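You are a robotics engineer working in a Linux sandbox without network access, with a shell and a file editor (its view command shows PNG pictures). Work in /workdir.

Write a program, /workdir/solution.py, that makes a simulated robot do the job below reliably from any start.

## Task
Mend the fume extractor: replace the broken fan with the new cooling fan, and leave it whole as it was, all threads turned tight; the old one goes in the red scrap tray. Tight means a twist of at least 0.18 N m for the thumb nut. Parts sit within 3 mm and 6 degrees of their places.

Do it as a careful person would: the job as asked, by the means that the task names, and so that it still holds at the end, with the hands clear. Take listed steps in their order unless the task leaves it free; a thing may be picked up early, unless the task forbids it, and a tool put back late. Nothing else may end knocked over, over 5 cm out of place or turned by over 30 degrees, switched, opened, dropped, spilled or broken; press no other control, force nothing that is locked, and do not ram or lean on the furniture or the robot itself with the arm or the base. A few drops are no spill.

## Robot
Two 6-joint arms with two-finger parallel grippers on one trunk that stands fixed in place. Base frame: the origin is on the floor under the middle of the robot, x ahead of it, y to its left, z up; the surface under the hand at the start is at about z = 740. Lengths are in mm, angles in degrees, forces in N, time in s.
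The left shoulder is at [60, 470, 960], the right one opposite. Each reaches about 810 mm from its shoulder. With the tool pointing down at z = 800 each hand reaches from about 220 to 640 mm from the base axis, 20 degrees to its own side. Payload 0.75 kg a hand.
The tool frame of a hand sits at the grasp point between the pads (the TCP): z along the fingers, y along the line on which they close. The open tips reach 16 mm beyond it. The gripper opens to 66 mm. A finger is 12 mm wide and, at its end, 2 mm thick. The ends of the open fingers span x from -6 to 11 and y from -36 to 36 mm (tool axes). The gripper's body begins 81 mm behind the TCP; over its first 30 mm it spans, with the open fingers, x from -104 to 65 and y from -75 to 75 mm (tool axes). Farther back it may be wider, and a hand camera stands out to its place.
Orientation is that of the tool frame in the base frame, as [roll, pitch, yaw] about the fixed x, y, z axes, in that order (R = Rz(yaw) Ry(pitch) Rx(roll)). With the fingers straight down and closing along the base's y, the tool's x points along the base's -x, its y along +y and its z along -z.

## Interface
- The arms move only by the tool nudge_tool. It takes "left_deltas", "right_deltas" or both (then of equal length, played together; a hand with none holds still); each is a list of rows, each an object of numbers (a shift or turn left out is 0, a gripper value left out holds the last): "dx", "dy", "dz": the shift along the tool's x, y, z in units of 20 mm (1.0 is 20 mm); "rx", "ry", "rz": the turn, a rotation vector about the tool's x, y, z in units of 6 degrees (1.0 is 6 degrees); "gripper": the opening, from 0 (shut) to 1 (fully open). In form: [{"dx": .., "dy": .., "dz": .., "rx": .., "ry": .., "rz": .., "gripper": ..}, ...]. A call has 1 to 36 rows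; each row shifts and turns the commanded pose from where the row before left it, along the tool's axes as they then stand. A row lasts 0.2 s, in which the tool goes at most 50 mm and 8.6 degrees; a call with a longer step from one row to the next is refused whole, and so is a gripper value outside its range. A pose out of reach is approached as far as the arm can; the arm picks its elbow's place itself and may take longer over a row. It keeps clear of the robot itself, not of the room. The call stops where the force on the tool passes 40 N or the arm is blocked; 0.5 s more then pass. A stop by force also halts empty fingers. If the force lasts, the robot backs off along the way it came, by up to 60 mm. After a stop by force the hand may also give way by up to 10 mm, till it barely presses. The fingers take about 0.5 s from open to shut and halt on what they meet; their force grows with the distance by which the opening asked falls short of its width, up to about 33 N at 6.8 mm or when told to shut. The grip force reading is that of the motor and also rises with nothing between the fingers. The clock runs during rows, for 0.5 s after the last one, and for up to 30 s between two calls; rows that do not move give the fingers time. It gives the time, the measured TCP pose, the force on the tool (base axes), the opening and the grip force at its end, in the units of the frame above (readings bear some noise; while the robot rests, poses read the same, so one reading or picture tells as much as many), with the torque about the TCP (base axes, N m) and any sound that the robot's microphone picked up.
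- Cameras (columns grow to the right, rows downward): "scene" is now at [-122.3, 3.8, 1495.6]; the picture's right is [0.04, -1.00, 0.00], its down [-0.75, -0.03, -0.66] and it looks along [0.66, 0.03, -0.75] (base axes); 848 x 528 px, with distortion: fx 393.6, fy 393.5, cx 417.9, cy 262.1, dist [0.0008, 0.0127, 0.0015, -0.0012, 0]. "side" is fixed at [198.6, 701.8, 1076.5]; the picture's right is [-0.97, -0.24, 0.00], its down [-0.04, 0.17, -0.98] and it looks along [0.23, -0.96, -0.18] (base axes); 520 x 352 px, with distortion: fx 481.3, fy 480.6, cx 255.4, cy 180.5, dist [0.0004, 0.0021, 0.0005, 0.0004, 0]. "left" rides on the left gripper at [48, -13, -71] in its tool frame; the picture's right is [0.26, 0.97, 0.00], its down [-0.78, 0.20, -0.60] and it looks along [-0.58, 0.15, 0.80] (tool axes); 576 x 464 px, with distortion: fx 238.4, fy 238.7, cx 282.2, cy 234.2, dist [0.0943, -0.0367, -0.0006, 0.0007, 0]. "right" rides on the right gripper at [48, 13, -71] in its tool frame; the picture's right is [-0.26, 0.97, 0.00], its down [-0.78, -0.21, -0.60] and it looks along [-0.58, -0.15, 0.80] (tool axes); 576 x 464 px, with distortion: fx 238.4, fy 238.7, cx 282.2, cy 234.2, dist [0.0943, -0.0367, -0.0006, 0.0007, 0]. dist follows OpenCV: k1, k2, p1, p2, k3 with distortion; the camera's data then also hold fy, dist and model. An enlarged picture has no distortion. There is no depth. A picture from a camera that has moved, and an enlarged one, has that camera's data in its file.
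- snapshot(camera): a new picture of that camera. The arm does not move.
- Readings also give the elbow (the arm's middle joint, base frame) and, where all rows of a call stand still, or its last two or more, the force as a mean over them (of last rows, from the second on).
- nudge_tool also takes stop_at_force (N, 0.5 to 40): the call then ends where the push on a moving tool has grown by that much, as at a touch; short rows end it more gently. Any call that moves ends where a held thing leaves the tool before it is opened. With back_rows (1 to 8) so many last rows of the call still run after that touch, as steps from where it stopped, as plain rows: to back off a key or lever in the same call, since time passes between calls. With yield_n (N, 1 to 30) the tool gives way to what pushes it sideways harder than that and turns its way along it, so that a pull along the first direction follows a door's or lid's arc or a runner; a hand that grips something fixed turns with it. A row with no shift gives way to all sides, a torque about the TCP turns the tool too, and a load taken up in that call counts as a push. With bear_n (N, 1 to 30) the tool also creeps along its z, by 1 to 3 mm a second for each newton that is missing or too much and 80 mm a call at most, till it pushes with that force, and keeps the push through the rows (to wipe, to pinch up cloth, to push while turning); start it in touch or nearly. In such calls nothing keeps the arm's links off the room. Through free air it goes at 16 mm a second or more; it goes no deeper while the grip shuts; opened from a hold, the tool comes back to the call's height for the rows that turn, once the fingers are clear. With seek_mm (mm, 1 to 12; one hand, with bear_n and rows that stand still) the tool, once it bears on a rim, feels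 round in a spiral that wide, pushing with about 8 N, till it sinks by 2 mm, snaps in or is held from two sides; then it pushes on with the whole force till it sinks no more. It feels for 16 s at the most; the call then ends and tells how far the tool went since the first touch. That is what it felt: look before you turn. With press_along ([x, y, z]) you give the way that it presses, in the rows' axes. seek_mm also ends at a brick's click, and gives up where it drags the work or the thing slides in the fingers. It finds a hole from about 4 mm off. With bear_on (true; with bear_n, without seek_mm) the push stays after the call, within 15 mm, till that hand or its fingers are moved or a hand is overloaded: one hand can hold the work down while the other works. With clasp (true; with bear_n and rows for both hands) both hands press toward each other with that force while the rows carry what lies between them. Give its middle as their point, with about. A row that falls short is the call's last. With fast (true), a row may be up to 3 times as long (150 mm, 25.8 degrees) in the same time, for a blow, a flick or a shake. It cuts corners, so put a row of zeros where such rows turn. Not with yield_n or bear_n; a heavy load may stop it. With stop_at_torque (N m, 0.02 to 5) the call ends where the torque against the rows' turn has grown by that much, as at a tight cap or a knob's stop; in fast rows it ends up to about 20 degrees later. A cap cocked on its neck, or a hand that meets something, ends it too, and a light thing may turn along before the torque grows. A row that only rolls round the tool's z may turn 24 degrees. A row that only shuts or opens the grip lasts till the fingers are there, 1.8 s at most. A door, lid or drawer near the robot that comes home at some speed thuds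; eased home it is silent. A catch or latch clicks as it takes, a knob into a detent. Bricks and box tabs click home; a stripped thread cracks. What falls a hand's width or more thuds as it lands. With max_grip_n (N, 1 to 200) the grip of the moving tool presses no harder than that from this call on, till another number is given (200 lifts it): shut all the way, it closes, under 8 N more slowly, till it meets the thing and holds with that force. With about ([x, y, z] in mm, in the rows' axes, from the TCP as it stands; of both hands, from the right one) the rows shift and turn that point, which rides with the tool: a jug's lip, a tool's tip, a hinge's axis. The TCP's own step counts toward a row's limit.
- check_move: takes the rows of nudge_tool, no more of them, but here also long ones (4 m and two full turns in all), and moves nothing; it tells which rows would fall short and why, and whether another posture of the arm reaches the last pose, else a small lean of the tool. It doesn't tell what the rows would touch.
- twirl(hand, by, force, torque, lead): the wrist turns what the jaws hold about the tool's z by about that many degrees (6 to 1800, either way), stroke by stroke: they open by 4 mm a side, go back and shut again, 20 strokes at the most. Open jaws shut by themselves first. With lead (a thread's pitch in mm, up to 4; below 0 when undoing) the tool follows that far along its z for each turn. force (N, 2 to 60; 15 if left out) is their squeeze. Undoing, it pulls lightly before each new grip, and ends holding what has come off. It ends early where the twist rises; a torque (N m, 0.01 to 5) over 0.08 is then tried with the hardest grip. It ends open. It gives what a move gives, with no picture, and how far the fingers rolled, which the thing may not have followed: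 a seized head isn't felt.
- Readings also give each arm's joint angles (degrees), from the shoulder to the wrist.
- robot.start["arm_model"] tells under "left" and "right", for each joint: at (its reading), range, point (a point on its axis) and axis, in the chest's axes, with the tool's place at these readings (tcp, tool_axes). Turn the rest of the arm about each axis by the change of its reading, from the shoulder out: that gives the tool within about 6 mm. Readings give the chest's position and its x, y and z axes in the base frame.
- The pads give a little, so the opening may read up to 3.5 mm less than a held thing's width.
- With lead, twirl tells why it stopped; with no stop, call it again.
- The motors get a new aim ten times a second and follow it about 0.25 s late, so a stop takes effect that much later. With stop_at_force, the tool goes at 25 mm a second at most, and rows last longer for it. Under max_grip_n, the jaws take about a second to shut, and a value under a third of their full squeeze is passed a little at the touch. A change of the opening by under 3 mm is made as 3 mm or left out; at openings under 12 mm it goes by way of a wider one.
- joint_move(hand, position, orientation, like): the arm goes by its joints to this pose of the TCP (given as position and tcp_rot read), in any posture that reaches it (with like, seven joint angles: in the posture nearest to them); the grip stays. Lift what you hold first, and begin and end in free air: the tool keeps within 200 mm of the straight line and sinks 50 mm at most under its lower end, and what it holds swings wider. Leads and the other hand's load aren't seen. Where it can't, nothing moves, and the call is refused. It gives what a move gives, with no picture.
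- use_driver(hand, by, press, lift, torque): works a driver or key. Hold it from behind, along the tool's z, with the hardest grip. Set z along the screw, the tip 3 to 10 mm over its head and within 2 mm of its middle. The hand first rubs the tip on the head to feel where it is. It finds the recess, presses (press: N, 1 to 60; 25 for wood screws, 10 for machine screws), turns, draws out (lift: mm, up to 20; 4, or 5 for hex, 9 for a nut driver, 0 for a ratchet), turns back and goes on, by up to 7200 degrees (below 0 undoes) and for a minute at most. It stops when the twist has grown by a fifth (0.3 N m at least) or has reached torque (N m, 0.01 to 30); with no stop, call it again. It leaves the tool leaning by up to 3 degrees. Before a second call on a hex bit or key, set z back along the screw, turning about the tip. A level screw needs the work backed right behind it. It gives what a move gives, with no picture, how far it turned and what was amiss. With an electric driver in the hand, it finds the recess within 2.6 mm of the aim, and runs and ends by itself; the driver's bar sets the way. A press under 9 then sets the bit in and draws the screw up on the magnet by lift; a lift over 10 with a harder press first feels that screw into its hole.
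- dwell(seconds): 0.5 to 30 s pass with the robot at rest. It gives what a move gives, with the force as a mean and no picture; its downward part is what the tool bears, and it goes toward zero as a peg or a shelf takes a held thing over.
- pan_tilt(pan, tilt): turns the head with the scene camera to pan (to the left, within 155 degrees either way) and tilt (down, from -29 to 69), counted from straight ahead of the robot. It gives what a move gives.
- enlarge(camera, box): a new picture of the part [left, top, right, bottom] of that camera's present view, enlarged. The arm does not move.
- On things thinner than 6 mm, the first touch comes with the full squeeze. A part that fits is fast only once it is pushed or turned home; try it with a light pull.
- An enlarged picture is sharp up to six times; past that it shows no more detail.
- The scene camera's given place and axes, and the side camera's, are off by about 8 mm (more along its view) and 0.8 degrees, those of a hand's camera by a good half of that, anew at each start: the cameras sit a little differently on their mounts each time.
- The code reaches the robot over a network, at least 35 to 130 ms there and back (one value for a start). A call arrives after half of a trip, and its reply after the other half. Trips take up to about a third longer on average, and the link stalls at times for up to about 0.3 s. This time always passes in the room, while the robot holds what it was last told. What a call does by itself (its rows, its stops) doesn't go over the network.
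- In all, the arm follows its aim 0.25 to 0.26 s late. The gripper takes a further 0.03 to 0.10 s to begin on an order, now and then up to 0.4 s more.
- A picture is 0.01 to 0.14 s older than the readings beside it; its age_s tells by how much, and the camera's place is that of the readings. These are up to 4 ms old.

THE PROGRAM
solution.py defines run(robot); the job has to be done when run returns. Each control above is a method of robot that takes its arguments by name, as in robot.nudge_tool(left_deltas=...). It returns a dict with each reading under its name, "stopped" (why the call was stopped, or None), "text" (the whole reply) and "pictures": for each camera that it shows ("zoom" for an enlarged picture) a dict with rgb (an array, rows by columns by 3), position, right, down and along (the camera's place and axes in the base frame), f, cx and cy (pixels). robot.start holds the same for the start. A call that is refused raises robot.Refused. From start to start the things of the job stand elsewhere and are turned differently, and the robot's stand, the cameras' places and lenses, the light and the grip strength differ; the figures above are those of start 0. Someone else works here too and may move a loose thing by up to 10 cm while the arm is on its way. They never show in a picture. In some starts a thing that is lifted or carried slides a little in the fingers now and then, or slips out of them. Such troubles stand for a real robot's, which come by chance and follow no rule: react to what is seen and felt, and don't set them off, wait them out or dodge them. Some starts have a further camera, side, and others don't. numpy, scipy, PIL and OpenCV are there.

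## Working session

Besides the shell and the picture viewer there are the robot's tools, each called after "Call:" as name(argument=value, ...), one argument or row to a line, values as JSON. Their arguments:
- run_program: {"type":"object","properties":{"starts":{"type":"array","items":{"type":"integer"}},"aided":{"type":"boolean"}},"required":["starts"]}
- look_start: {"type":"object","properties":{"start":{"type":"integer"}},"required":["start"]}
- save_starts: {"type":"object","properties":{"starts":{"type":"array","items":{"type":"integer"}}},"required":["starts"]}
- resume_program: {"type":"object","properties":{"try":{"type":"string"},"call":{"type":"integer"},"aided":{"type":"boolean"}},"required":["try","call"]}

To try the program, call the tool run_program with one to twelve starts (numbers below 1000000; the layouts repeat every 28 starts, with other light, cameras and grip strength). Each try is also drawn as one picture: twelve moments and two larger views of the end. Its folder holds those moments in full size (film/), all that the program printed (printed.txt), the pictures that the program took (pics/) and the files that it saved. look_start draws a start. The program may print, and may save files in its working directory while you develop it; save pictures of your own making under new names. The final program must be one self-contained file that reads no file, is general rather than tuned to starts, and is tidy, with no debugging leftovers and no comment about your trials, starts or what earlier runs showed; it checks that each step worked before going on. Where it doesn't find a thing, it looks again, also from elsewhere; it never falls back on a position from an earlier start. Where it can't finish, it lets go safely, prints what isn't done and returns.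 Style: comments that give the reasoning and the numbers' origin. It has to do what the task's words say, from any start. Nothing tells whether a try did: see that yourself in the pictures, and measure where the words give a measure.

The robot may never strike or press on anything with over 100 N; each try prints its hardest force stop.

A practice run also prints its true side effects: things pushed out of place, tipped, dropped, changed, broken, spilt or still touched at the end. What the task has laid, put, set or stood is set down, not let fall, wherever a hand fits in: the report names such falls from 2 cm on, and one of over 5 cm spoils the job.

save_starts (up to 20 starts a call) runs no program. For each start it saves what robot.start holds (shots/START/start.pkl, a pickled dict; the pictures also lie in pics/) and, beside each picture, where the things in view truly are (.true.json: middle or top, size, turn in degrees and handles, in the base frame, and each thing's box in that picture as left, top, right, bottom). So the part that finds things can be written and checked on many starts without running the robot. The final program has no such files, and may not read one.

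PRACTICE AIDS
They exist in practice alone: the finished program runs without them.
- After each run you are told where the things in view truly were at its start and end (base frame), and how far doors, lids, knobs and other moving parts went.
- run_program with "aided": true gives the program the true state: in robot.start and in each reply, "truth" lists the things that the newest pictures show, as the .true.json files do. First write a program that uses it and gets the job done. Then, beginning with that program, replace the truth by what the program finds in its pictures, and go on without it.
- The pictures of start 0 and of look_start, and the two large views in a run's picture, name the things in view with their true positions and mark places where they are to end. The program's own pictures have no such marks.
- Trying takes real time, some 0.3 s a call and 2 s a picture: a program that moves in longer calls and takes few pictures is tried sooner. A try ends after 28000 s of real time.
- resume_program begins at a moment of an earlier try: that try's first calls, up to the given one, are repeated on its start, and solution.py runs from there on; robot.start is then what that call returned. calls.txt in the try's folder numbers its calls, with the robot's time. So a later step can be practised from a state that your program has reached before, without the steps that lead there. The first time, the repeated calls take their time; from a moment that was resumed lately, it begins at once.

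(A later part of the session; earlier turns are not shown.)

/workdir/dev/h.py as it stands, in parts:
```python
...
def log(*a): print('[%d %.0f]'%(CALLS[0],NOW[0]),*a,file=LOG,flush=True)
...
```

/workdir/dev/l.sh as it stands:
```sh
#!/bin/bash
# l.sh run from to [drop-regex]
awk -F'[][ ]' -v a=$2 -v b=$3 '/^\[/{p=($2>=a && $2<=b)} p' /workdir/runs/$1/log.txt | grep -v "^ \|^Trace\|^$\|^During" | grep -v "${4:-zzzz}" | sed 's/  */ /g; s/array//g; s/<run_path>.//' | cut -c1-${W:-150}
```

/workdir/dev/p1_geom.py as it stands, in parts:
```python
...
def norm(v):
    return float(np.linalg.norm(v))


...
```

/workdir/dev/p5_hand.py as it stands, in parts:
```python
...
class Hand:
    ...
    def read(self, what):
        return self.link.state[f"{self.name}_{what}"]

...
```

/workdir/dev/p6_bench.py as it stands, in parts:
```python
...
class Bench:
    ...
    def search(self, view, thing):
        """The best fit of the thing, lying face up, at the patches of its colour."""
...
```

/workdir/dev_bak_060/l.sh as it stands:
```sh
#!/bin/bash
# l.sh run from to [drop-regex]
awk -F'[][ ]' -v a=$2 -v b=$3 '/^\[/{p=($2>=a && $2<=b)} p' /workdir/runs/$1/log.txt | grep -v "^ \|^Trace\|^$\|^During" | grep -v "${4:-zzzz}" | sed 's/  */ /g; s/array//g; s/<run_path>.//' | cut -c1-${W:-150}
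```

Call:
run_program(
  starts=[228,229,230,231,232,234,235,236,237,238,239,240],
  aided=true,
)

```text
start 228: the program ran to its end; ended at 837 s after 525 calls; force stops 0; side effects: none; picture: runs/061_start228/film.png
truly, at the start (base frame, mm): fume extractor base middle [387.0, -53.0, 797.0], turned -92.0 degrees; cooling fan middle [288.0, -14.0, 758.0], turned 161.0 degrees; fan shroud middle [387.0, -53.0, 800.0], turned -92.0 degrees; carbon filter middle [387.0, -53.0, 818.0], turned -92.0 degrees; intake grille middle [387.0, -53.0, 830.0], turned -92.0 degrees; thumb nut middle [389.0, 12.0, 842.0], turned -92.0 degrees; thumb nut middle [385.0, -118.0, 842.0], turned -92.0 degrees; red scrap tray top [352.0, -286.0, 752.0], turned -13.0 degrees; red scrap tray middle [352.0, -286.0, 763.0], turned -13.0 degrees; grey parts board middle [391.0, -81.0, 744.0], turned -88.0 degrees; fume extractor leaflet middle [665.0, -40.0, 873.0], turned -90.0 degrees
truly, at the end (base frame, mm): fume extractor base middle [389.0, -60.0, 797.0], turned -91.0 degrees; cooling fan middle [388.0, -85.0, 798.0], turned 89.0 degrees; fan shroud middle [390.0, -59.0, 800.0], turned -91.0 degrees; carbon filter middle [390.0, -59.0, 818.0], turned -92.0 degrees; intake grille middle [389.0, -59.0, 830.0], turned -92.0 degrees; thumb nut middle [390.0, 5.0, 842.0], turned 25.0 degrees; thumb nut middle [387.0, -125.0, 842.0], turned 63.0 degrees; broken fan middle [353.0, -285.0, 762.0], turned -149.0 degrees; red scrap tray top [352.0, -285.0, 752.0], turned -13.0 degrees; red scrap tray middle [352.0, -285.0, 763.0], turned -13.0 degrees; orange cloth middle [604.0, 427.0, 766.0], its own corners [[490.0, 469.0, 741.0], [630.0, 443.0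, 741.0], [746.0, 349.0, 741.0], [548.0, 468.0, 800.0]], 19% lying open; grey parts board middle [391.0, -81.0, 744.0], turned -88.0 degrees
all done 525

start 229: the program ran to its end; ended at 841 s after 531 calls; force stops 0; side effects: none; picture: runs/061_start229/film.png
truly, at the start (base frame, mm): fume extractor base middle [474.0, -84.0, 797.0], turned -117.0 degrees; cooling fan middle [368.0, -236.0, 758.0], turned -82.0 degrees; fan shroud middle [474.0, -84.0, 800.0], turned -117.0 degrees; carbon filter middle [474.0, -84.0, 818.0], turned -117.0 degrees; intake grille middle [474.0, -84.0, 830.0], turned -117.0 degrees; thumb nut middle [504.0, -27.0, 842.0], turned -117.0 degrees; thumb nut middle [444.0, -142.0, 842.0], turned -117.0 degrees; red scrap tray top [503.0, -292.0, 752.0], turned -90.0 degrees; red scrap tray middle [503.0, -292.0, 763.0], turned -90.0 degrees; grey parts board middle [444.0, -46.0, 744.0], turned -90.0 degrees
truly, at the end (base frame, mm): fume extractor base middle [475.0, -87.0, 797.0], turned -116.0 degrees; cooling fan middle [463.0, -109.0, 798.0], turned -26.0 degrees; fan shroud middle [474.0, -86.0, 800.0], turned -116.0 degrees; carbon filter middle [475.0, -87.0, 818.0], turned -116.0 degrees; intake grille middle [475.0, -87.0, 830.0], turned -116.0 degrees; thumb nut middle [503.0, -28.0, 842.0], turned -51.0 degrees; thumb nut middle [446.0, -145.0, 842.0], turned 48.0 degrees; broken fan middle [502.0, -291.0, 762.0], turned -150.0 degrees; red scrap tray top [503.0, -291.0, 752.0], turned -90.0 degrees; red scrap tray middle [503.0, -291.0, 763.0], turned -90.0 degrees; orange cloth middle [654.0, 427.0, 766.0], its own corners [[540.0, 469.0, 741.0], [680.0, 443.0, 741.0], [796.0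, 349.0, 741.0], [598.0, 468.0, 800.0]], 19% lying open; grey parts board middle [444.0, -46.0, 744.0], turned -90.0 degrees
all done 531

start 230: the program ran to its end; ended at 869 s after 532 calls; force stops 0; side effects: none; picture: runs/061_start230/film.png
truly, at the start (base frame, mm): fume extractor base middle [400.0, -75.0, 797.0], turned -74.0 degrees; cooling fan middle [331.0, -223.0, 758.0], turned -81.0 degrees; fan shroud middle [400.0, -75.0, 800.0], turned -74.0 degrees; carbon filter middle [400.0, -75.0, 818.0], turned -74.0 degrees; intake grille middle [400.0, -75.0, 830.0], turned -74.0 degrees; thumb nut middle [383.0, -12.0, 842.0], turned -74.0 degrees; thumb nut middle [418.0, -137.0, 842.0], turned -74.0 degrees; red scrap tray top [509.0, -297.0, 752.0], turned -90.0 degrees; grey parts board middle [449.0, -52.0, 744.0], turned -90.0 degrees; red scrap tray middle [509.0, -297.0, 763.0], turned -90.0 degrees; fume extractor leaflet middle [715.0, -40.0, 873.0], turned -90.0 degrees
truly, at the end (base frame, mm): fume extractor base middle [400.0, -72.0, 797.0], turned -72.0 degrees; cooling fan middle [408.0, -96.0, 798.0], turned 18.0 degrees; fan shroud middle [400.0, -71.0, 800.0], turned -72.0 degrees; carbon filter middle [400.0, -71.0, 818.0], turned -72.0 degrees; intake grille middle [400.0, -71.0, 830.0], turned -72.0 degrees; thumb nut middle [380.0, -10.0, 842.0], turned 74.0 degrees; thumb nut middle [419.0, -134.0, 842.0], turned 55.0 degrees; broken fan middle [509.0, -295.0, 762.0], turned -164.0 degrees; red scrap tray top [509.0, -297.0, 752.0], turned -90.0 degrees; red scrap tray middle [509.0, -297.0, 763.0], turned -90.0 degrees; orange cloth middle [654.0, 427.0, 766.0], its own corners [[540.0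, 469.0, 741.0], [680.0, 443.0, 741.0], [796.0, 349.0, 741.0], [598.0, 468.0, 800.0]], 19% lying open
all done 532

start 231: the program ran to its end; ended at 968 s after 609 calls; force stops 0; side effects: none; picture: runs/061_start231/film.png
truly, at the start (base frame, mm): fume extractor base middle [460.0, 27.0, 797.0], turned -72.0 degrees; cooling fan middle [352.0, -190.0, 758.0], turned 49.0 degrees; fan shroud middle [460.0, 27.0, 800.0], turned -72.0 degrees; carbon filter middle [460.0, 27.0, 818.0], turned -72.0 degrees; intake grille middle [460.0, 27.0, 830.0], turned -72.0 degrees; thumb nut middle [440.0, 89.0, 842.0], turned -72.0 degrees; thumb nut middle [480.0, -35.0, 842.0], turned -72.0 degrees; red scrap tray top [506.0, -279.0, 752.0], turned -87.0 degrees; red scrap tray middle [506.0, -279.0, 763.0], turned -87.0 degrees; grey parts board middle [433.0, -37.0, 744.0], turned -87.0 degrees; fume extractor leaflet middle [715.0, -40.0, 873.0], turned -90.0 degrees
truly, at the end (base frame, mm): fume extractor base middle [454.0, 21.0, 797.0], turned -79.0 degrees; cooling fan middle [459.0, -4.0, 798.0], turned -169.0 degrees; fan shroud middle [455.0, 20.0, 800.0], turned -79.0 degrees; carbon filter middle [454.0, 20.0, 818.0], turned -79.0 degrees; intake grille middle [454.0, 20.0, 830.0], turned -79.0 degrees; thumb nut middle [441.0, 85.0, 842.0], turned -67.0 degrees; thumb nut middle [466.0, -43.0, 842.0], turned 20.0 degrees; broken fan middle [507.0, -278.0, 762.0], turned -162.0 degrees; red scrap tray top [506.0, -279.0, 752.0], turned -87.0 degrees; red scrap tray middle [506.0, -279.0, 763.0], turned -87.0 degrees; orange cloth middle [654.0, 427.0, 766.0], its own corners [[540.0, 469.0, 741.0], [680.0, 443.0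, 741.0], [796.0, 349.0, 741.0], [598.0, 468.0, 800.0]], 19% lying open
all done 609

start 232: the program ran to its end; ended at 850 s after 536 calls; force stops 0; side effects: none; picture: runs/061_start232/film.png
truly, at the start (base frame, mm): fume extractor base middle [460.0, 19.0, 797.0], turned -89.0 degrees; cooling fan middle [326.0, -62.0, 758.0], turned -162.0 degrees; fan shroud middle [459.0, 19.0, 800.0], turned -89.0 degrees; carbon filter middle [459.0, 19.0, 818.0], turned -89.0 degrees; intake grille middle [459.0, 19.0, 830.0], turned -89.0 degrees; thumb nut middle [458.0, 84.0, 842.0], turned -89.0 degrees; thumb nut middle [461.0, -46.0, 842.0], turned -89.0 degrees; red scrap tray top [455.0, -335.0, 752.0], turned -90.0 degrees; red scrap tray middle [455.0, -335.0, 763.0], turned -90.0 degrees; grey parts board middle [395.0, -90.0, 744.0], turned -90.0 degrees; fume extractor leaflet middle [663.0, -68.0, 873.0], turned -92.0 degrees; orange cloth middle [604.0, 377.0, 766.0], its own corners [[490.0, 419.0, 741.0], [630.0, 393.0, 741.0], [746.0, 299.0, 741.0], [548.0, 418.0, 800.0]], 19% lying open
truly, at the end (base frame, mm): fume extractor base middle [459.0, 18.0, 797.0], turned -89.0 degrees; cooling fan middle [459.0, -8.0, 798.0], turned -90.0 degrees; fan shroud middle [459.0, 17.0, 800.0], turned -89.0 degrees; carbon filter middle [459.0, 17.0, 818.0], turned -89.0 degrees; intake grille middle [459.0, 17.0, 830.0], turned -89.0 degrees; thumb nut middle [458.0, 83.0, 842.0], turned 29.0 degrees; thumb nut middle [460.0, -47.0, 842.0], turned 8.0 degrees; broken fan middle [454.0, -336.0, 762.0], turned 15.0 degrees; red scrap tray top [455.0, -335.0, 752.0], turned -90.0 degrees; red scrap tray middle [455.0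, -335.0, 763.0], turned -90.0 degrees; orange cloth middle [604.0, 377.0, 766.0], its own corners [[490.0, 419.0, 741.0], [630.0, 393.0, 741.0], [746.0, 299.0, 741.0], [548.0, 418.0, 800.0]], 19% lying open; grey parts board middle [395.0, -90.0, 744.0], turned -90.0 degrees
all done 536

start 234: the program ran to its end; ended at 851 s after 525 calls; force stops 0; side effects: none; picture: runs/061_start234/film.png
truly, at the start (base frame, mm): fume extractor base middle [481.0, -49.0, 797.0], turned -53.0 degrees; cooling fan middle [327.0, -224.0, 758.0], turned -72.0 degrees; fan shroud middle [481.0, -49.0, 800.0], turned -53.0 degrees; carbon filter middle [481.0, -49.0, 818.0], turned -53.0 degrees; intake grille middle [481.0, -49.0, 830.0], turned -53.0 degrees; thumb nut middle [442.0, 2.0, 842.0], turned -53.0 degrees; thumb nut middle [521.0, -101.0, 842.0], turned -53.0 degrees; red scrap tray top [328.0, -354.0, 752.0], turned -34.0 degrees; red scrap tray middle [328.0, -354.0, 763.0], turned -34.0 degrees; grey parts board middle [448.0, -91.0, 744.0], turned -90.0 degrees
truly, at the end (base frame, mm): fume extractor base middle [475.0, -55.0, 797.0], turned -56.0 degrees; cooling fan middle [489.0, -76.0, 798.0], turned 34.0 degrees; fan shroud middle [475.0, -55.0, 800.0], turned -56.0 degrees; carbon filter middle [475.0, -55.0, 818.0], turned -56.0 degrees; intake grille middle [475.0, -55.0, 830.0], turned -56.0 degrees; thumb nut middle [439.0, -1.0, 842.0], turned 59.0 degrees; thumb nut middle [511.0, -109.0, 842.0], turned -71.0 degrees; broken fan middle [333.0, -357.0, 762.0], turned 26.0 degrees; red scrap tray top [329.0, -354.0, 752.0], turned -34.0 degrees; red scrap tray middle [329.0, -354.0, 763.0], turned -34.0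 degrees; orange cloth middle [654.0, 427.0, 766.0], its own corners [[540.0, 469.0, 741.0], [680.0, 443.0, 741.0], [796.0, 349.0, 741.0], [598.0, 468.0, 800.0]], 19% lying open; grey parts board middle [448.0, -91.0, 744.0], turned -90.0 degrees
all done 525

start 235: the program ran to its end; ended at 936 s after 556 calls; force stops 0; side effects: none; picture: runs/061_start235/film.png
truly, at the start (base frame, mm): fume extractor base middle [478.0, -74.0, 797.0], turned -121.0 degrees; cooling fan middle [335.0, 58.0, 758.0], turned -157.0 degrees; fan shroud middle [478.0, -74.0, 800.0], turned -121.0 degrees; carbon filter middle [478.0, -74.0, 818.0], turned -121.0 degrees; intake grille middle [478.0, -74.0, 830.0], turned -121.0 degrees; thumb nut middle [512.0, -19.0, 842.0], turned -121.0 degrees; thumb nut middle [444.0, -130.0, 842.0], turned -121.0 degrees; red scrap tray top [330.0, -256.0, 752.0], turned -106.0 degrees; grey parts board middle [427.0, -38.0, 744.0], turned -89.0 degrees; red scrap tray middle [330.0, -256.0, 763.0], turned -106.0 degrees; fume extractor leaflet middle [715.0, 34.0, 873.0], turned -89.0 degrees
truly, at the end (base frame, mm): fume extractor base middle [477.0, -71.0, 797.0], turned -118.0 degrees; cooling fan middle [489.0, -49.0, 798.0], turned -118.0 degrees; cooling fan middle [465.0, -94.0, 798.0], turned -28.0 degrees; fan shroud middle [478.0, -71.0, 800.0], turned -118.0 degrees; carbon filter middle [478.0, -71.0, 818.0], turned -118.0 degrees; intake grille middle [478.0, -71.0, 830.0], turned -118.0 degrees; thumb nut middle [508.0, -14.0, 842.0], turned -13.0 degrees; thumb nut middle [446.0, -129.0, 842.0], turned -80.0 degrees; broken fan middle [331.0, -255.0, 762.0], turned -165.0 degrees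; red scrap tray top [331.0, -256.0, 752.0], turned -106.0 degrees; red scrap tray middle [331.0, -256.0, 763.0], turned -106.0 degrees; orange cloth middle [654.0, 427.0, 766.0], its own corners [[540.0, 469.0, 741.0], [680.0, 443.0, 741.0], [796.0, 349.0, 741.0], [598.0, 468.0, 800.0]], 19% lying open
all done 556

start 236: the program ran to its end; ended at 876 s after 548 calls; force stops 0; side effects: none; picture: runs/061_start236/film.png
truly, at the start (base frame, mm): fume extractor base middle [451.0, 63.0, 797.0], turned -97.0 degrees; cooling fan middle [489.0, -198.0, 758.0], turned 47.0 degrees; fan shroud middle [451.0, 63.0, 800.0], turned -97.0 degrees; carbon filter middle [451.0, 63.0, 818.0], turned -97.0 degrees; intake grille middle [451.0, 63.0, 830.0], turned -97.0 degrees; thumb nut middle [459.0, 127.0, 842.0], turned -97.0 degrees; thumb nut middle [443.0, -2.0, 842.0], turned -97.0 degrees; red scrap tray top [505.0, -300.0, 752.0], turned -89.0 degrees; grey parts board middle [440.0, -56.0, 744.0], turned -89.0 degrees; red scrap tray middle [505.0, -300.0, 763.0], turned -89.0 degrees
truly, at the end (base frame, mm): fume extractor base middle [454.0, 64.0, 797.0], turned -98.0 degrees; cooling fan middle [451.0, 39.0, 798.0], turned 82.0 degrees; fan shroud middle [454.0, 64.0, 800.0], turned -98.0 degrees; carbon filter middle [454.0, 64.0, 818.0], turned -98.0 degrees; intake grille middle [455.0, 64.0, 830.0], turned -98.0 degrees; thumb nut middle [463.0, 128.0, 842.0], turned -14.0 degrees; thumb nut middle [446.0, 0.0, 842.0], turned -14.0 degrees; broken fan middle [509.0, -299.0, 762.0], turned -163.0 degrees; red scrap tray top [505.0, -300.0, 752.0], turned -89.0 degrees; red scrap tray middle [505.0, -300.0,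 763.0], turned -89.0 degrees; orange cloth middle [654.0, 427.0, 766.0], its own corners [[540.0, 469.0, 741.0], [680.0, 443.0, 741.0], [796.0, 349.0, 741.0], [598.0, 468.0, 800.0]], 19% lying open
all done 548

start 237: the program ran to its end; ended at 809 s after 515 calls; force stops 0; side effects: none; picture: runs/061_start237/film.png
truly, at the start (base frame, mm): fume extractor base middle [426.0, -14.0, 797.0], turned -82.0 degrees; cooling fan middle [458.0, -181.0, 758.0], turned 63.0 degrees; fan shroud middle [426.0, -14.0, 800.0], turned -82.0 degrees; carbon filter middle [426.0, -14.0, 818.0], turned -82.0 degrees; intake grille middle [426.0, -14.0, 830.0], turned -82.0 degrees; thumb nut middle [418.0, 51.0, 842.0], turned -82.0 degrees; thumb nut middle [435.0, -78.0, 842.0], turned -82.0 degrees; red scrap tray top [505.0, -285.0, 752.0], turned -90.0 degrees; grey parts board middle [445.0, -40.0, 744.0], turned -90.0 degrees; red scrap tray middle [505.0, -285.0, 763.0], turned -90.0 degrees
truly, at the end (base frame, mm): fume extractor base middle [422.0, -13.0, 797.0], turned -78.0 degrees; cooling fan middle [427.0, -38.0, 798.0], turned 102.0 degrees; fan shroud middle [422.0, -14.0, 800.0], turned -78.0 degrees; carbon filter middle [421.0, -14.0, 818.0], turned -78.0 degrees; intake grille middle [421.0, -14.0, 830.0], turned -78.0 degrees; thumb nut middle [408.0, 50.0, 842.0], turned 38.0 degrees; thumb nut middle [435.0, -77.0, 842.0], turned -61.0 degrees; broken fan middle [505.0, -284.0, 762.0], turned -149.0 degrees; red scrap tray top [505.0, -285.0, 752.0], turned -90.0 degrees; red scrap tray middle [505.0, -285.0, 763.0], turned -90.0 degrees; orange cloth middle [654.0, 427.0, 766.0], its own corners [[540.0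, 469.0, 741.0], [680.0, 443.0, 741.0], [796.0, 349.0, 741.0], [598.0, 468.0, 800.0]], 19% lying open
all done 515

start 238: the program ran to its end; ended at 986 s after 603 calls; force stops 0; side effects: none; picture: runs/061_start238/film.png
truly, at the start (base frame, mm): fume extractor base middle [481.0, 97.0, 797.0], turned 5.0 degrees; cooling fan middle [524.0, -121.0, 756.0], turned 145.0 degrees; fan shroud middle [481.0, 97.0, 800.0], turned 5.0 degrees; carbon filter middle [481.0, 97.0, 818.0], turned 5.0 degrees; intake grille middle [481.0, 97.0, 830.0], turned 5.0 degrees; thumb nut middle [416.0, 91.0, 842.0], turned 5.0 degrees; thumb nut middle [546.0, 102.0, 842.0], turned 5.0 degrees; red scrap tray top [673.0, -178.0, 752.0], turned 165.0 degrees; grey parts board middle [555.0, 74.0, 744.0], turned -45.0 degrees; red scrap tray middle [673.0, -178.0, 763.0], turned 165.0 degrees
truly, at the end (base frame, mm): fume extractor base middle [483.0, 100.0, 797.0], turned 7.0 degrees; cooling fan middle [509.0, 104.0, 798.0], turned 98.0 degrees; fan shroud middle [484.0, 100.0, 800.0], turned 7.0 degrees; carbon filter middle [484.0, 100.0, 818.0], turned 7.0 degrees; intake grille middle [484.0, 99.0, 830.0], turned 7.0 degrees; thumb nut middle [419.0, 92.0, 842.0], turned -30.0 degrees; thumb nut middle [548.0, 109.0, 842.0], turned 165.0 degrees; broken fan middle [677.0, -176.0, 762.0], turned 120.0 degrees; red scrap tray top [673.0, -178.0, 752.0], turned 165.0 degrees; orange cloth middle [373.0, 552.0, 766.0], its own corners [[263.0, 501.0, 741.0], [380.0, 582.0, 741.0], [528.0, 597.0, 741.0], [304.0, 541.0, 800.0]], 19% lying open
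all done 603

start 239: the program ran to its end; ended at 839 s after 514 calls; force stops 0; side effects: none; picture: runs/061_start239/film.png
truly, at the start (base frame, mm): fume extractor base middle [414.0, 89.0, 797.0], turned -134.0 degrees; cooling fan middle [293.0, -117.0, 758.0], turned 36.0 degrees; fan shroud middle [414.0, 89.0, 800.0], turned -134.0 degrees; carbon filter middle [414.0, 89.0, 818.0], turned -134.0 degrees; intake grille middle [414.0, 89.0, 830.0], turned -134.0 degrees; thumb nut middle [460.0, 136.0, 842.0], turned -134.0 degrees; thumb nut middle [369.0, 43.0, 842.0], turned -134.0 degrees; red scrap tray top [505.0, -285.0, 752.0], turned -90.0 degrees; grey parts board middle [445.0, -40.0, 744.0], turned -90.0 degrees; red scrap tray middle [505.0, -285.0, 763.0], turned -90.0 degrees; fume extractor leaflet middle [712.0, -108.0, 873.0], turned -89.0 degrees
truly, at the end (base frame, mm): fume extractor base middle [412.0, 88.0, 797.0], turned -135.0 degrees; cooling fan middle [394.0, 70.0, 798.0], turned 45.0 degrees; fan shroud middle [412.0, 88.0, 800.0], turned -135.0 degrees; carbon filter middle [411.0, 88.0, 818.0], turned -135.0 degrees; intake grille middle [412.0, 88.0, 830.0], turned -135.0 degrees; thumb nut middle [458.0, 134.0, 842.0], turned -17.0 degrees; thumb nut middle [365.0, 42.0, 842.0], turned 36.0 degrees; broken fan middle [505.0, -283.0, 762.0], turned -150.0 degrees; red scrap tray top [505.0, -285.0, 752.0], turned -90.0 degrees; red scrap tray middle [505.0, -285.0, 763.0], turned -90.0 degrees; orange cloth middle [654.0, 427.0, 766.0], its own corners [[540.0, 469.0, 741.0], [680.0, 443.0, 741.0], [796.0, 349.0, 741.0], [598.0, 468.0, 800.0]], 19% lying open
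all done 514

start 240: the program ran to its end; ended at 940 s after 589 calls; force stops 0; side effects: none; picture: runs/061_start240/film.png
truly, at the start (base frame, mm): fume extractor base middle [480.0, -95.0, 797.0], turned -67.0 degrees; cooling fan middle [343.0, -135.0, 758.0], turned 0.0 degrees; fan shroud middle [480.0, -95.0, 800.0], turned -67.0 degrees; carbon filter middle [480.0, -95.0, 818.0], turned -67.0 degrees; intake grille middle [480.0, -95.0, 830.0], turned -67.0 degrees; thumb nut middle [455.0, -35.0, 842.0], turned -67.0 degrees; thumb nut middle [505.0, -155.0, 842.0], turned -67.0 degrees; red scrap tray top [409.0, -283.0, 752.0], turned 139.0 degrees; red scrap tray middle [409.0, -283.0, 763.0], turned 139.0 degrees; grey parts board middle [490.0, -48.0, 744.0], turned -89.0 degrees
truly, at the end (base frame, mm): fume extractor base middle [488.0, -102.0, 797.0], turned -66.0 degrees; cooling fan middle [499.0, -125.0, 798.0], turned -66.0 degrees; fan shroud middle [488.0, -101.0, 800.0], turned -66.0 degrees; carbon filter middle [488.0, -101.0, 818.0], turned -66.0 degrees; intake grille middle [488.0, -101.0, 830.0], turned -66.0 degrees; thumb nut middle [462.0, -42.0, 842.0], turned -88.0 degrees; thumb nut middle [514.0, -161.0, 842.0], turned 93.0 degrees; broken fan middle [411.0, -281.0, 762.0], turned -146.0 degrees; red scrap tray top [409.0, -282.0, 752.0], turned 139.0 degrees; red scrap tray middle [409.0, -282.0, 763.0], turned 139.0 degrees; orange cloth middle [704.0, 427.0, 766.0], its own corners [[590.0, 469.0, 741.0], [730.0, 443.0, 741.0], [846.0, 349.0, 741.0], [648.0, 468.0, 800.0]], 19% lying open
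(93) Try 1 failed, since the left hand was stopped: stopped in row 6 (left hand): the held thing left the tool; the commanded pose is now the measured one.
all done 589
```

```bash
cd /workdir/dev; cat > sum.py <<'EOF'
import glob,re,sys,numpy as np
for d in sorted(glob.glob('/workdir/runs/%03d_start*'%int(sys.argv[1]))):
    L=open(d+'/log.txt').read().split('\n'); step=0; rel=0; F={}; tz={}; seeks=0; n={}; last=0; ws=[]
    for l in L:
        m=re.search(r'\[(\d+) \d+\] STEP (\d+)',l)
        if m: n[step]=int(m.group(1))-last; last=int(m.group(1)); step=int(m.group(2))
        if ' rel ' in l: rel+=1
        if '] seek' in l: seeks+=1
        m=re.search(r'fit watch_cover \w+ (\S+)',l)
        if m: ws.append(float(m.group(1)))
        m=re.search(r'F \[(.*?)\] Tz (\S+)',l)
        if m:
            f=np.linalg.norm(np.array(m.group(1).split(),float)); F[step]=max(F.get(step,0),f); tz[step]=max(tz.get(step,0),float(m.group(2)))
    print(d[-8:],'calls',[n.get(k) for k in range(12)],'rel',rel,'minshare %.2f'%min(ws or [0]),'seek',seeks,'Fmax %d@%d'%(max(F.values()),max(F,key=F.get)),'Tz',tz.get(9),tz.get(10))
EOF
python3 sum.py 61; ./l.sh 061_start240 84 94 " err " | sed 's/shroud\[.*grille[^ ]* //'
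```

```text
start228 calls [18, 13, 43, 45, 21, 3, 20, 42, 44, 123, 127, 20] rel 6 minshare 0.69 seek 0 Fmax 17@11 Tz 0.37 0.38
start229 calls [18, 14, 44, 50, 21, 3, 22, 32, 35, 132, 137, 17] rel 5 minshare 0.72 seek 0 Fmax 13@2 Tz 0.38 0.46
start230 calls [18, 13, 46, 58, 21, 3, 18, 31, 38, 125, 137, 18] rel 5 minshare 0.67 seek 0 Fmax 15@10 Tz 0.36 0.39
start231 calls [18, 18, 51, 51, 20, 3, 20, 38, 40, 145, 181, 18] rel 6 minshare 0.72 seek 1 Fmax 16@11 Tz 0.37 0.36
start232 calls [18, 14, 47, 49, 23, 3, 20, 41, 40, 121, 137, 17] rel 6 minshare 0.59 seek 0 Fmax 16@6 Tz 0.4 0.36
start234 calls [18, 18, 45, 52, 22, 3, 18, 34, 30, 132, 127, 20] rel 3 minshare 0.65 seek 0 Fmax 38@6 Tz 0.36 0.36
start235 calls [18, 13, 50, 51, 20, 3, 20, 56, 39, 137, 126, 17] rel 5 minshare 0.69 seek 0 Fmax 20@6 Tz 0.34 0.38
start236 calls [18, 15, 50, 51, 20, 3, 18, 43, 41, 137, 129, 17] rel 6 minshare 0.76 seek 0 Fmax 14@11 Tz 0.33 0.32
start237 calls [18, 14, 45, 48, 21, 3, 21, 33, 32, 126, 131, 17] rel 3 minshare 0.72 seek 0 Fmax 17@11 Tz 0.3 0.39
start238 calls [18, 13, 49, 56, 24, 3, 37, 58, 42, 136, 144, 17] rel 5 minshare 0.79 seek 0 Fmax 15@1 Tz 0.34 0.39
start239 calls [18, 13, 41, 50, 20, 3, 19, 34, 31, 131, 131, 17] rel 3 minshare 0.73 seek 0 Fmax 12@7 Tz 0.39 0.36
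start240 calls [18, 18, 48, 66, 21, 3, 19, 41, 51, 145, 135, 18] rel 7 minshare 0.49 seek 1 Fmax 17@11 Tz 0.36 0.34
[84 172] DONE extractor[411 -40 748 109] scrap[ 418 -295 748 139] cover[411 -40 788 109] new[ 352 -146 749 90] thumb[ 547 -266 748 32] thumb[390 22 83
[84 172] CK 3@84
[84 172] STEP 3 take off the second nut
[85 176] r 16 [ 302.3 -407.7 980.2] F [ 4.1 1.4 -0.7] Tz -0.03 gap 38.4 
[86 182] l 29 [38] [379. 38.5 901.2] F [-6.1 7.3 -0.5] Tz 0.01 gap 38.0 
[87 182] fit look extractor 0.96 417 [-0.4 1.5 1.2 0.2 0.2 0.1]
[88 184] l 5 [378. 37.2 874.1] F [-1. 1.5 1. ] Tz 0.02 gap 38.0 
[89 184] fit look extractor 0.97 352 [ 0. 0.4 -0.4 0.1 -0. -0.1]
[89 184] fit measure thumb nut 0.95 63 [-0.1 -0.1 0.1 0. 0. -0. ]
[89 184] LIFT 0.0 [-0.1 -0. ]
[90 185] l 3 [376.5 36.5 856.6] F [-1.7 1.5 1.7] Tz 0.03 gap 38.0 
[91 186] l 2 [379.5 35. 866.7] F [ 3.9 -6.4 -1.9] Tz 0.04 gap 38.0 
[92 189] l 29 [0, 38] [389.7 42.7 866.7] F [ 1.8 -3.1 0.5] Tz 0.05 gap 0.0 grip 26 ['stopped in row 6 (left hand): the held thing left the tool']
[93 190] Traceback (most recent call last):
Trouble: the left hand was stopped: stopped in row 6 (left hand): the held thing left the tool; the commanded pose is now the measured one
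[93 190] stand_back
[94 191] l 2 [38] [390.8 43.7 867.6] F [-1.8 2.7 -0.5] Tz -0.01 gap 38.0 
```

```bash
cd /workdir; ls; ls dev; wc -l dev/p[0-9]_*.py; ls tries 2>/dev/null | tail -20
```

```text
dev
dev_bak_032
dev_bak_036
dev_bak_040
dev_bak_044
dev_bak_048
dev_bak_051
dev_bak_060
fallback_051.py
pics
runs
shots
solution.py
start0
truths.txt
build.sh
calib.py
cl.sh
creep.py
e41.py
e42.py
e43.py
e44.py
e45.py
e46.py
e47.py
e48.py
e49.py
e50.py
e51.py
e52.py
e53.py
e54.py
e55.py
e56.py
e57.py
e58.py
e59.py
e60.py
ed.py
f.sh
fingerset.pk
fo0.pk
fo1.pk
h.py
l.sh
layerset.pk
lg.sh
lib.py
loady.py
mont.py
nl.sh
nutset.pk
off.py
old
p1_geom.py
p2_vision.py
p3_kin.py
p4_shapes.py
p5_hand.py
p6_bench.py
p7_plan.py
p8_job.py
pic.py
roll.pkl
rp.py
slips.py
sm.sh
sum.py
sv.py
t10.py
t11.py
t12.py
t13.py
t14.py
t15.py
t20.py
t21.py
t22.py
t23.py
t24.py
t25.py
t26.py
t27.py
t28.py
t29.py
t30.py
t31.py
t32.py
t33.py
t34.py
t35.py
t36.py
t37.py
t38.py
t40.py
t41.py
t42.py
t43.py
t44.py
t45.py
t46.py
t9.py
truth0.py
x.py
x1.txt
x2.txt
x3.txt
x4.txt
x5.txt
xu2.py
    86 dev/p1_geom.py
   326 dev/p2_vision.py
    45 dev/p3_kin.py
   205 dev/p4_shapes.py
   312 dev/p5_hand.py
   434 dev/p6_bench.py
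   265 dev/p7_plan.py
   722 dev/p8_job.py
  2395 total
```

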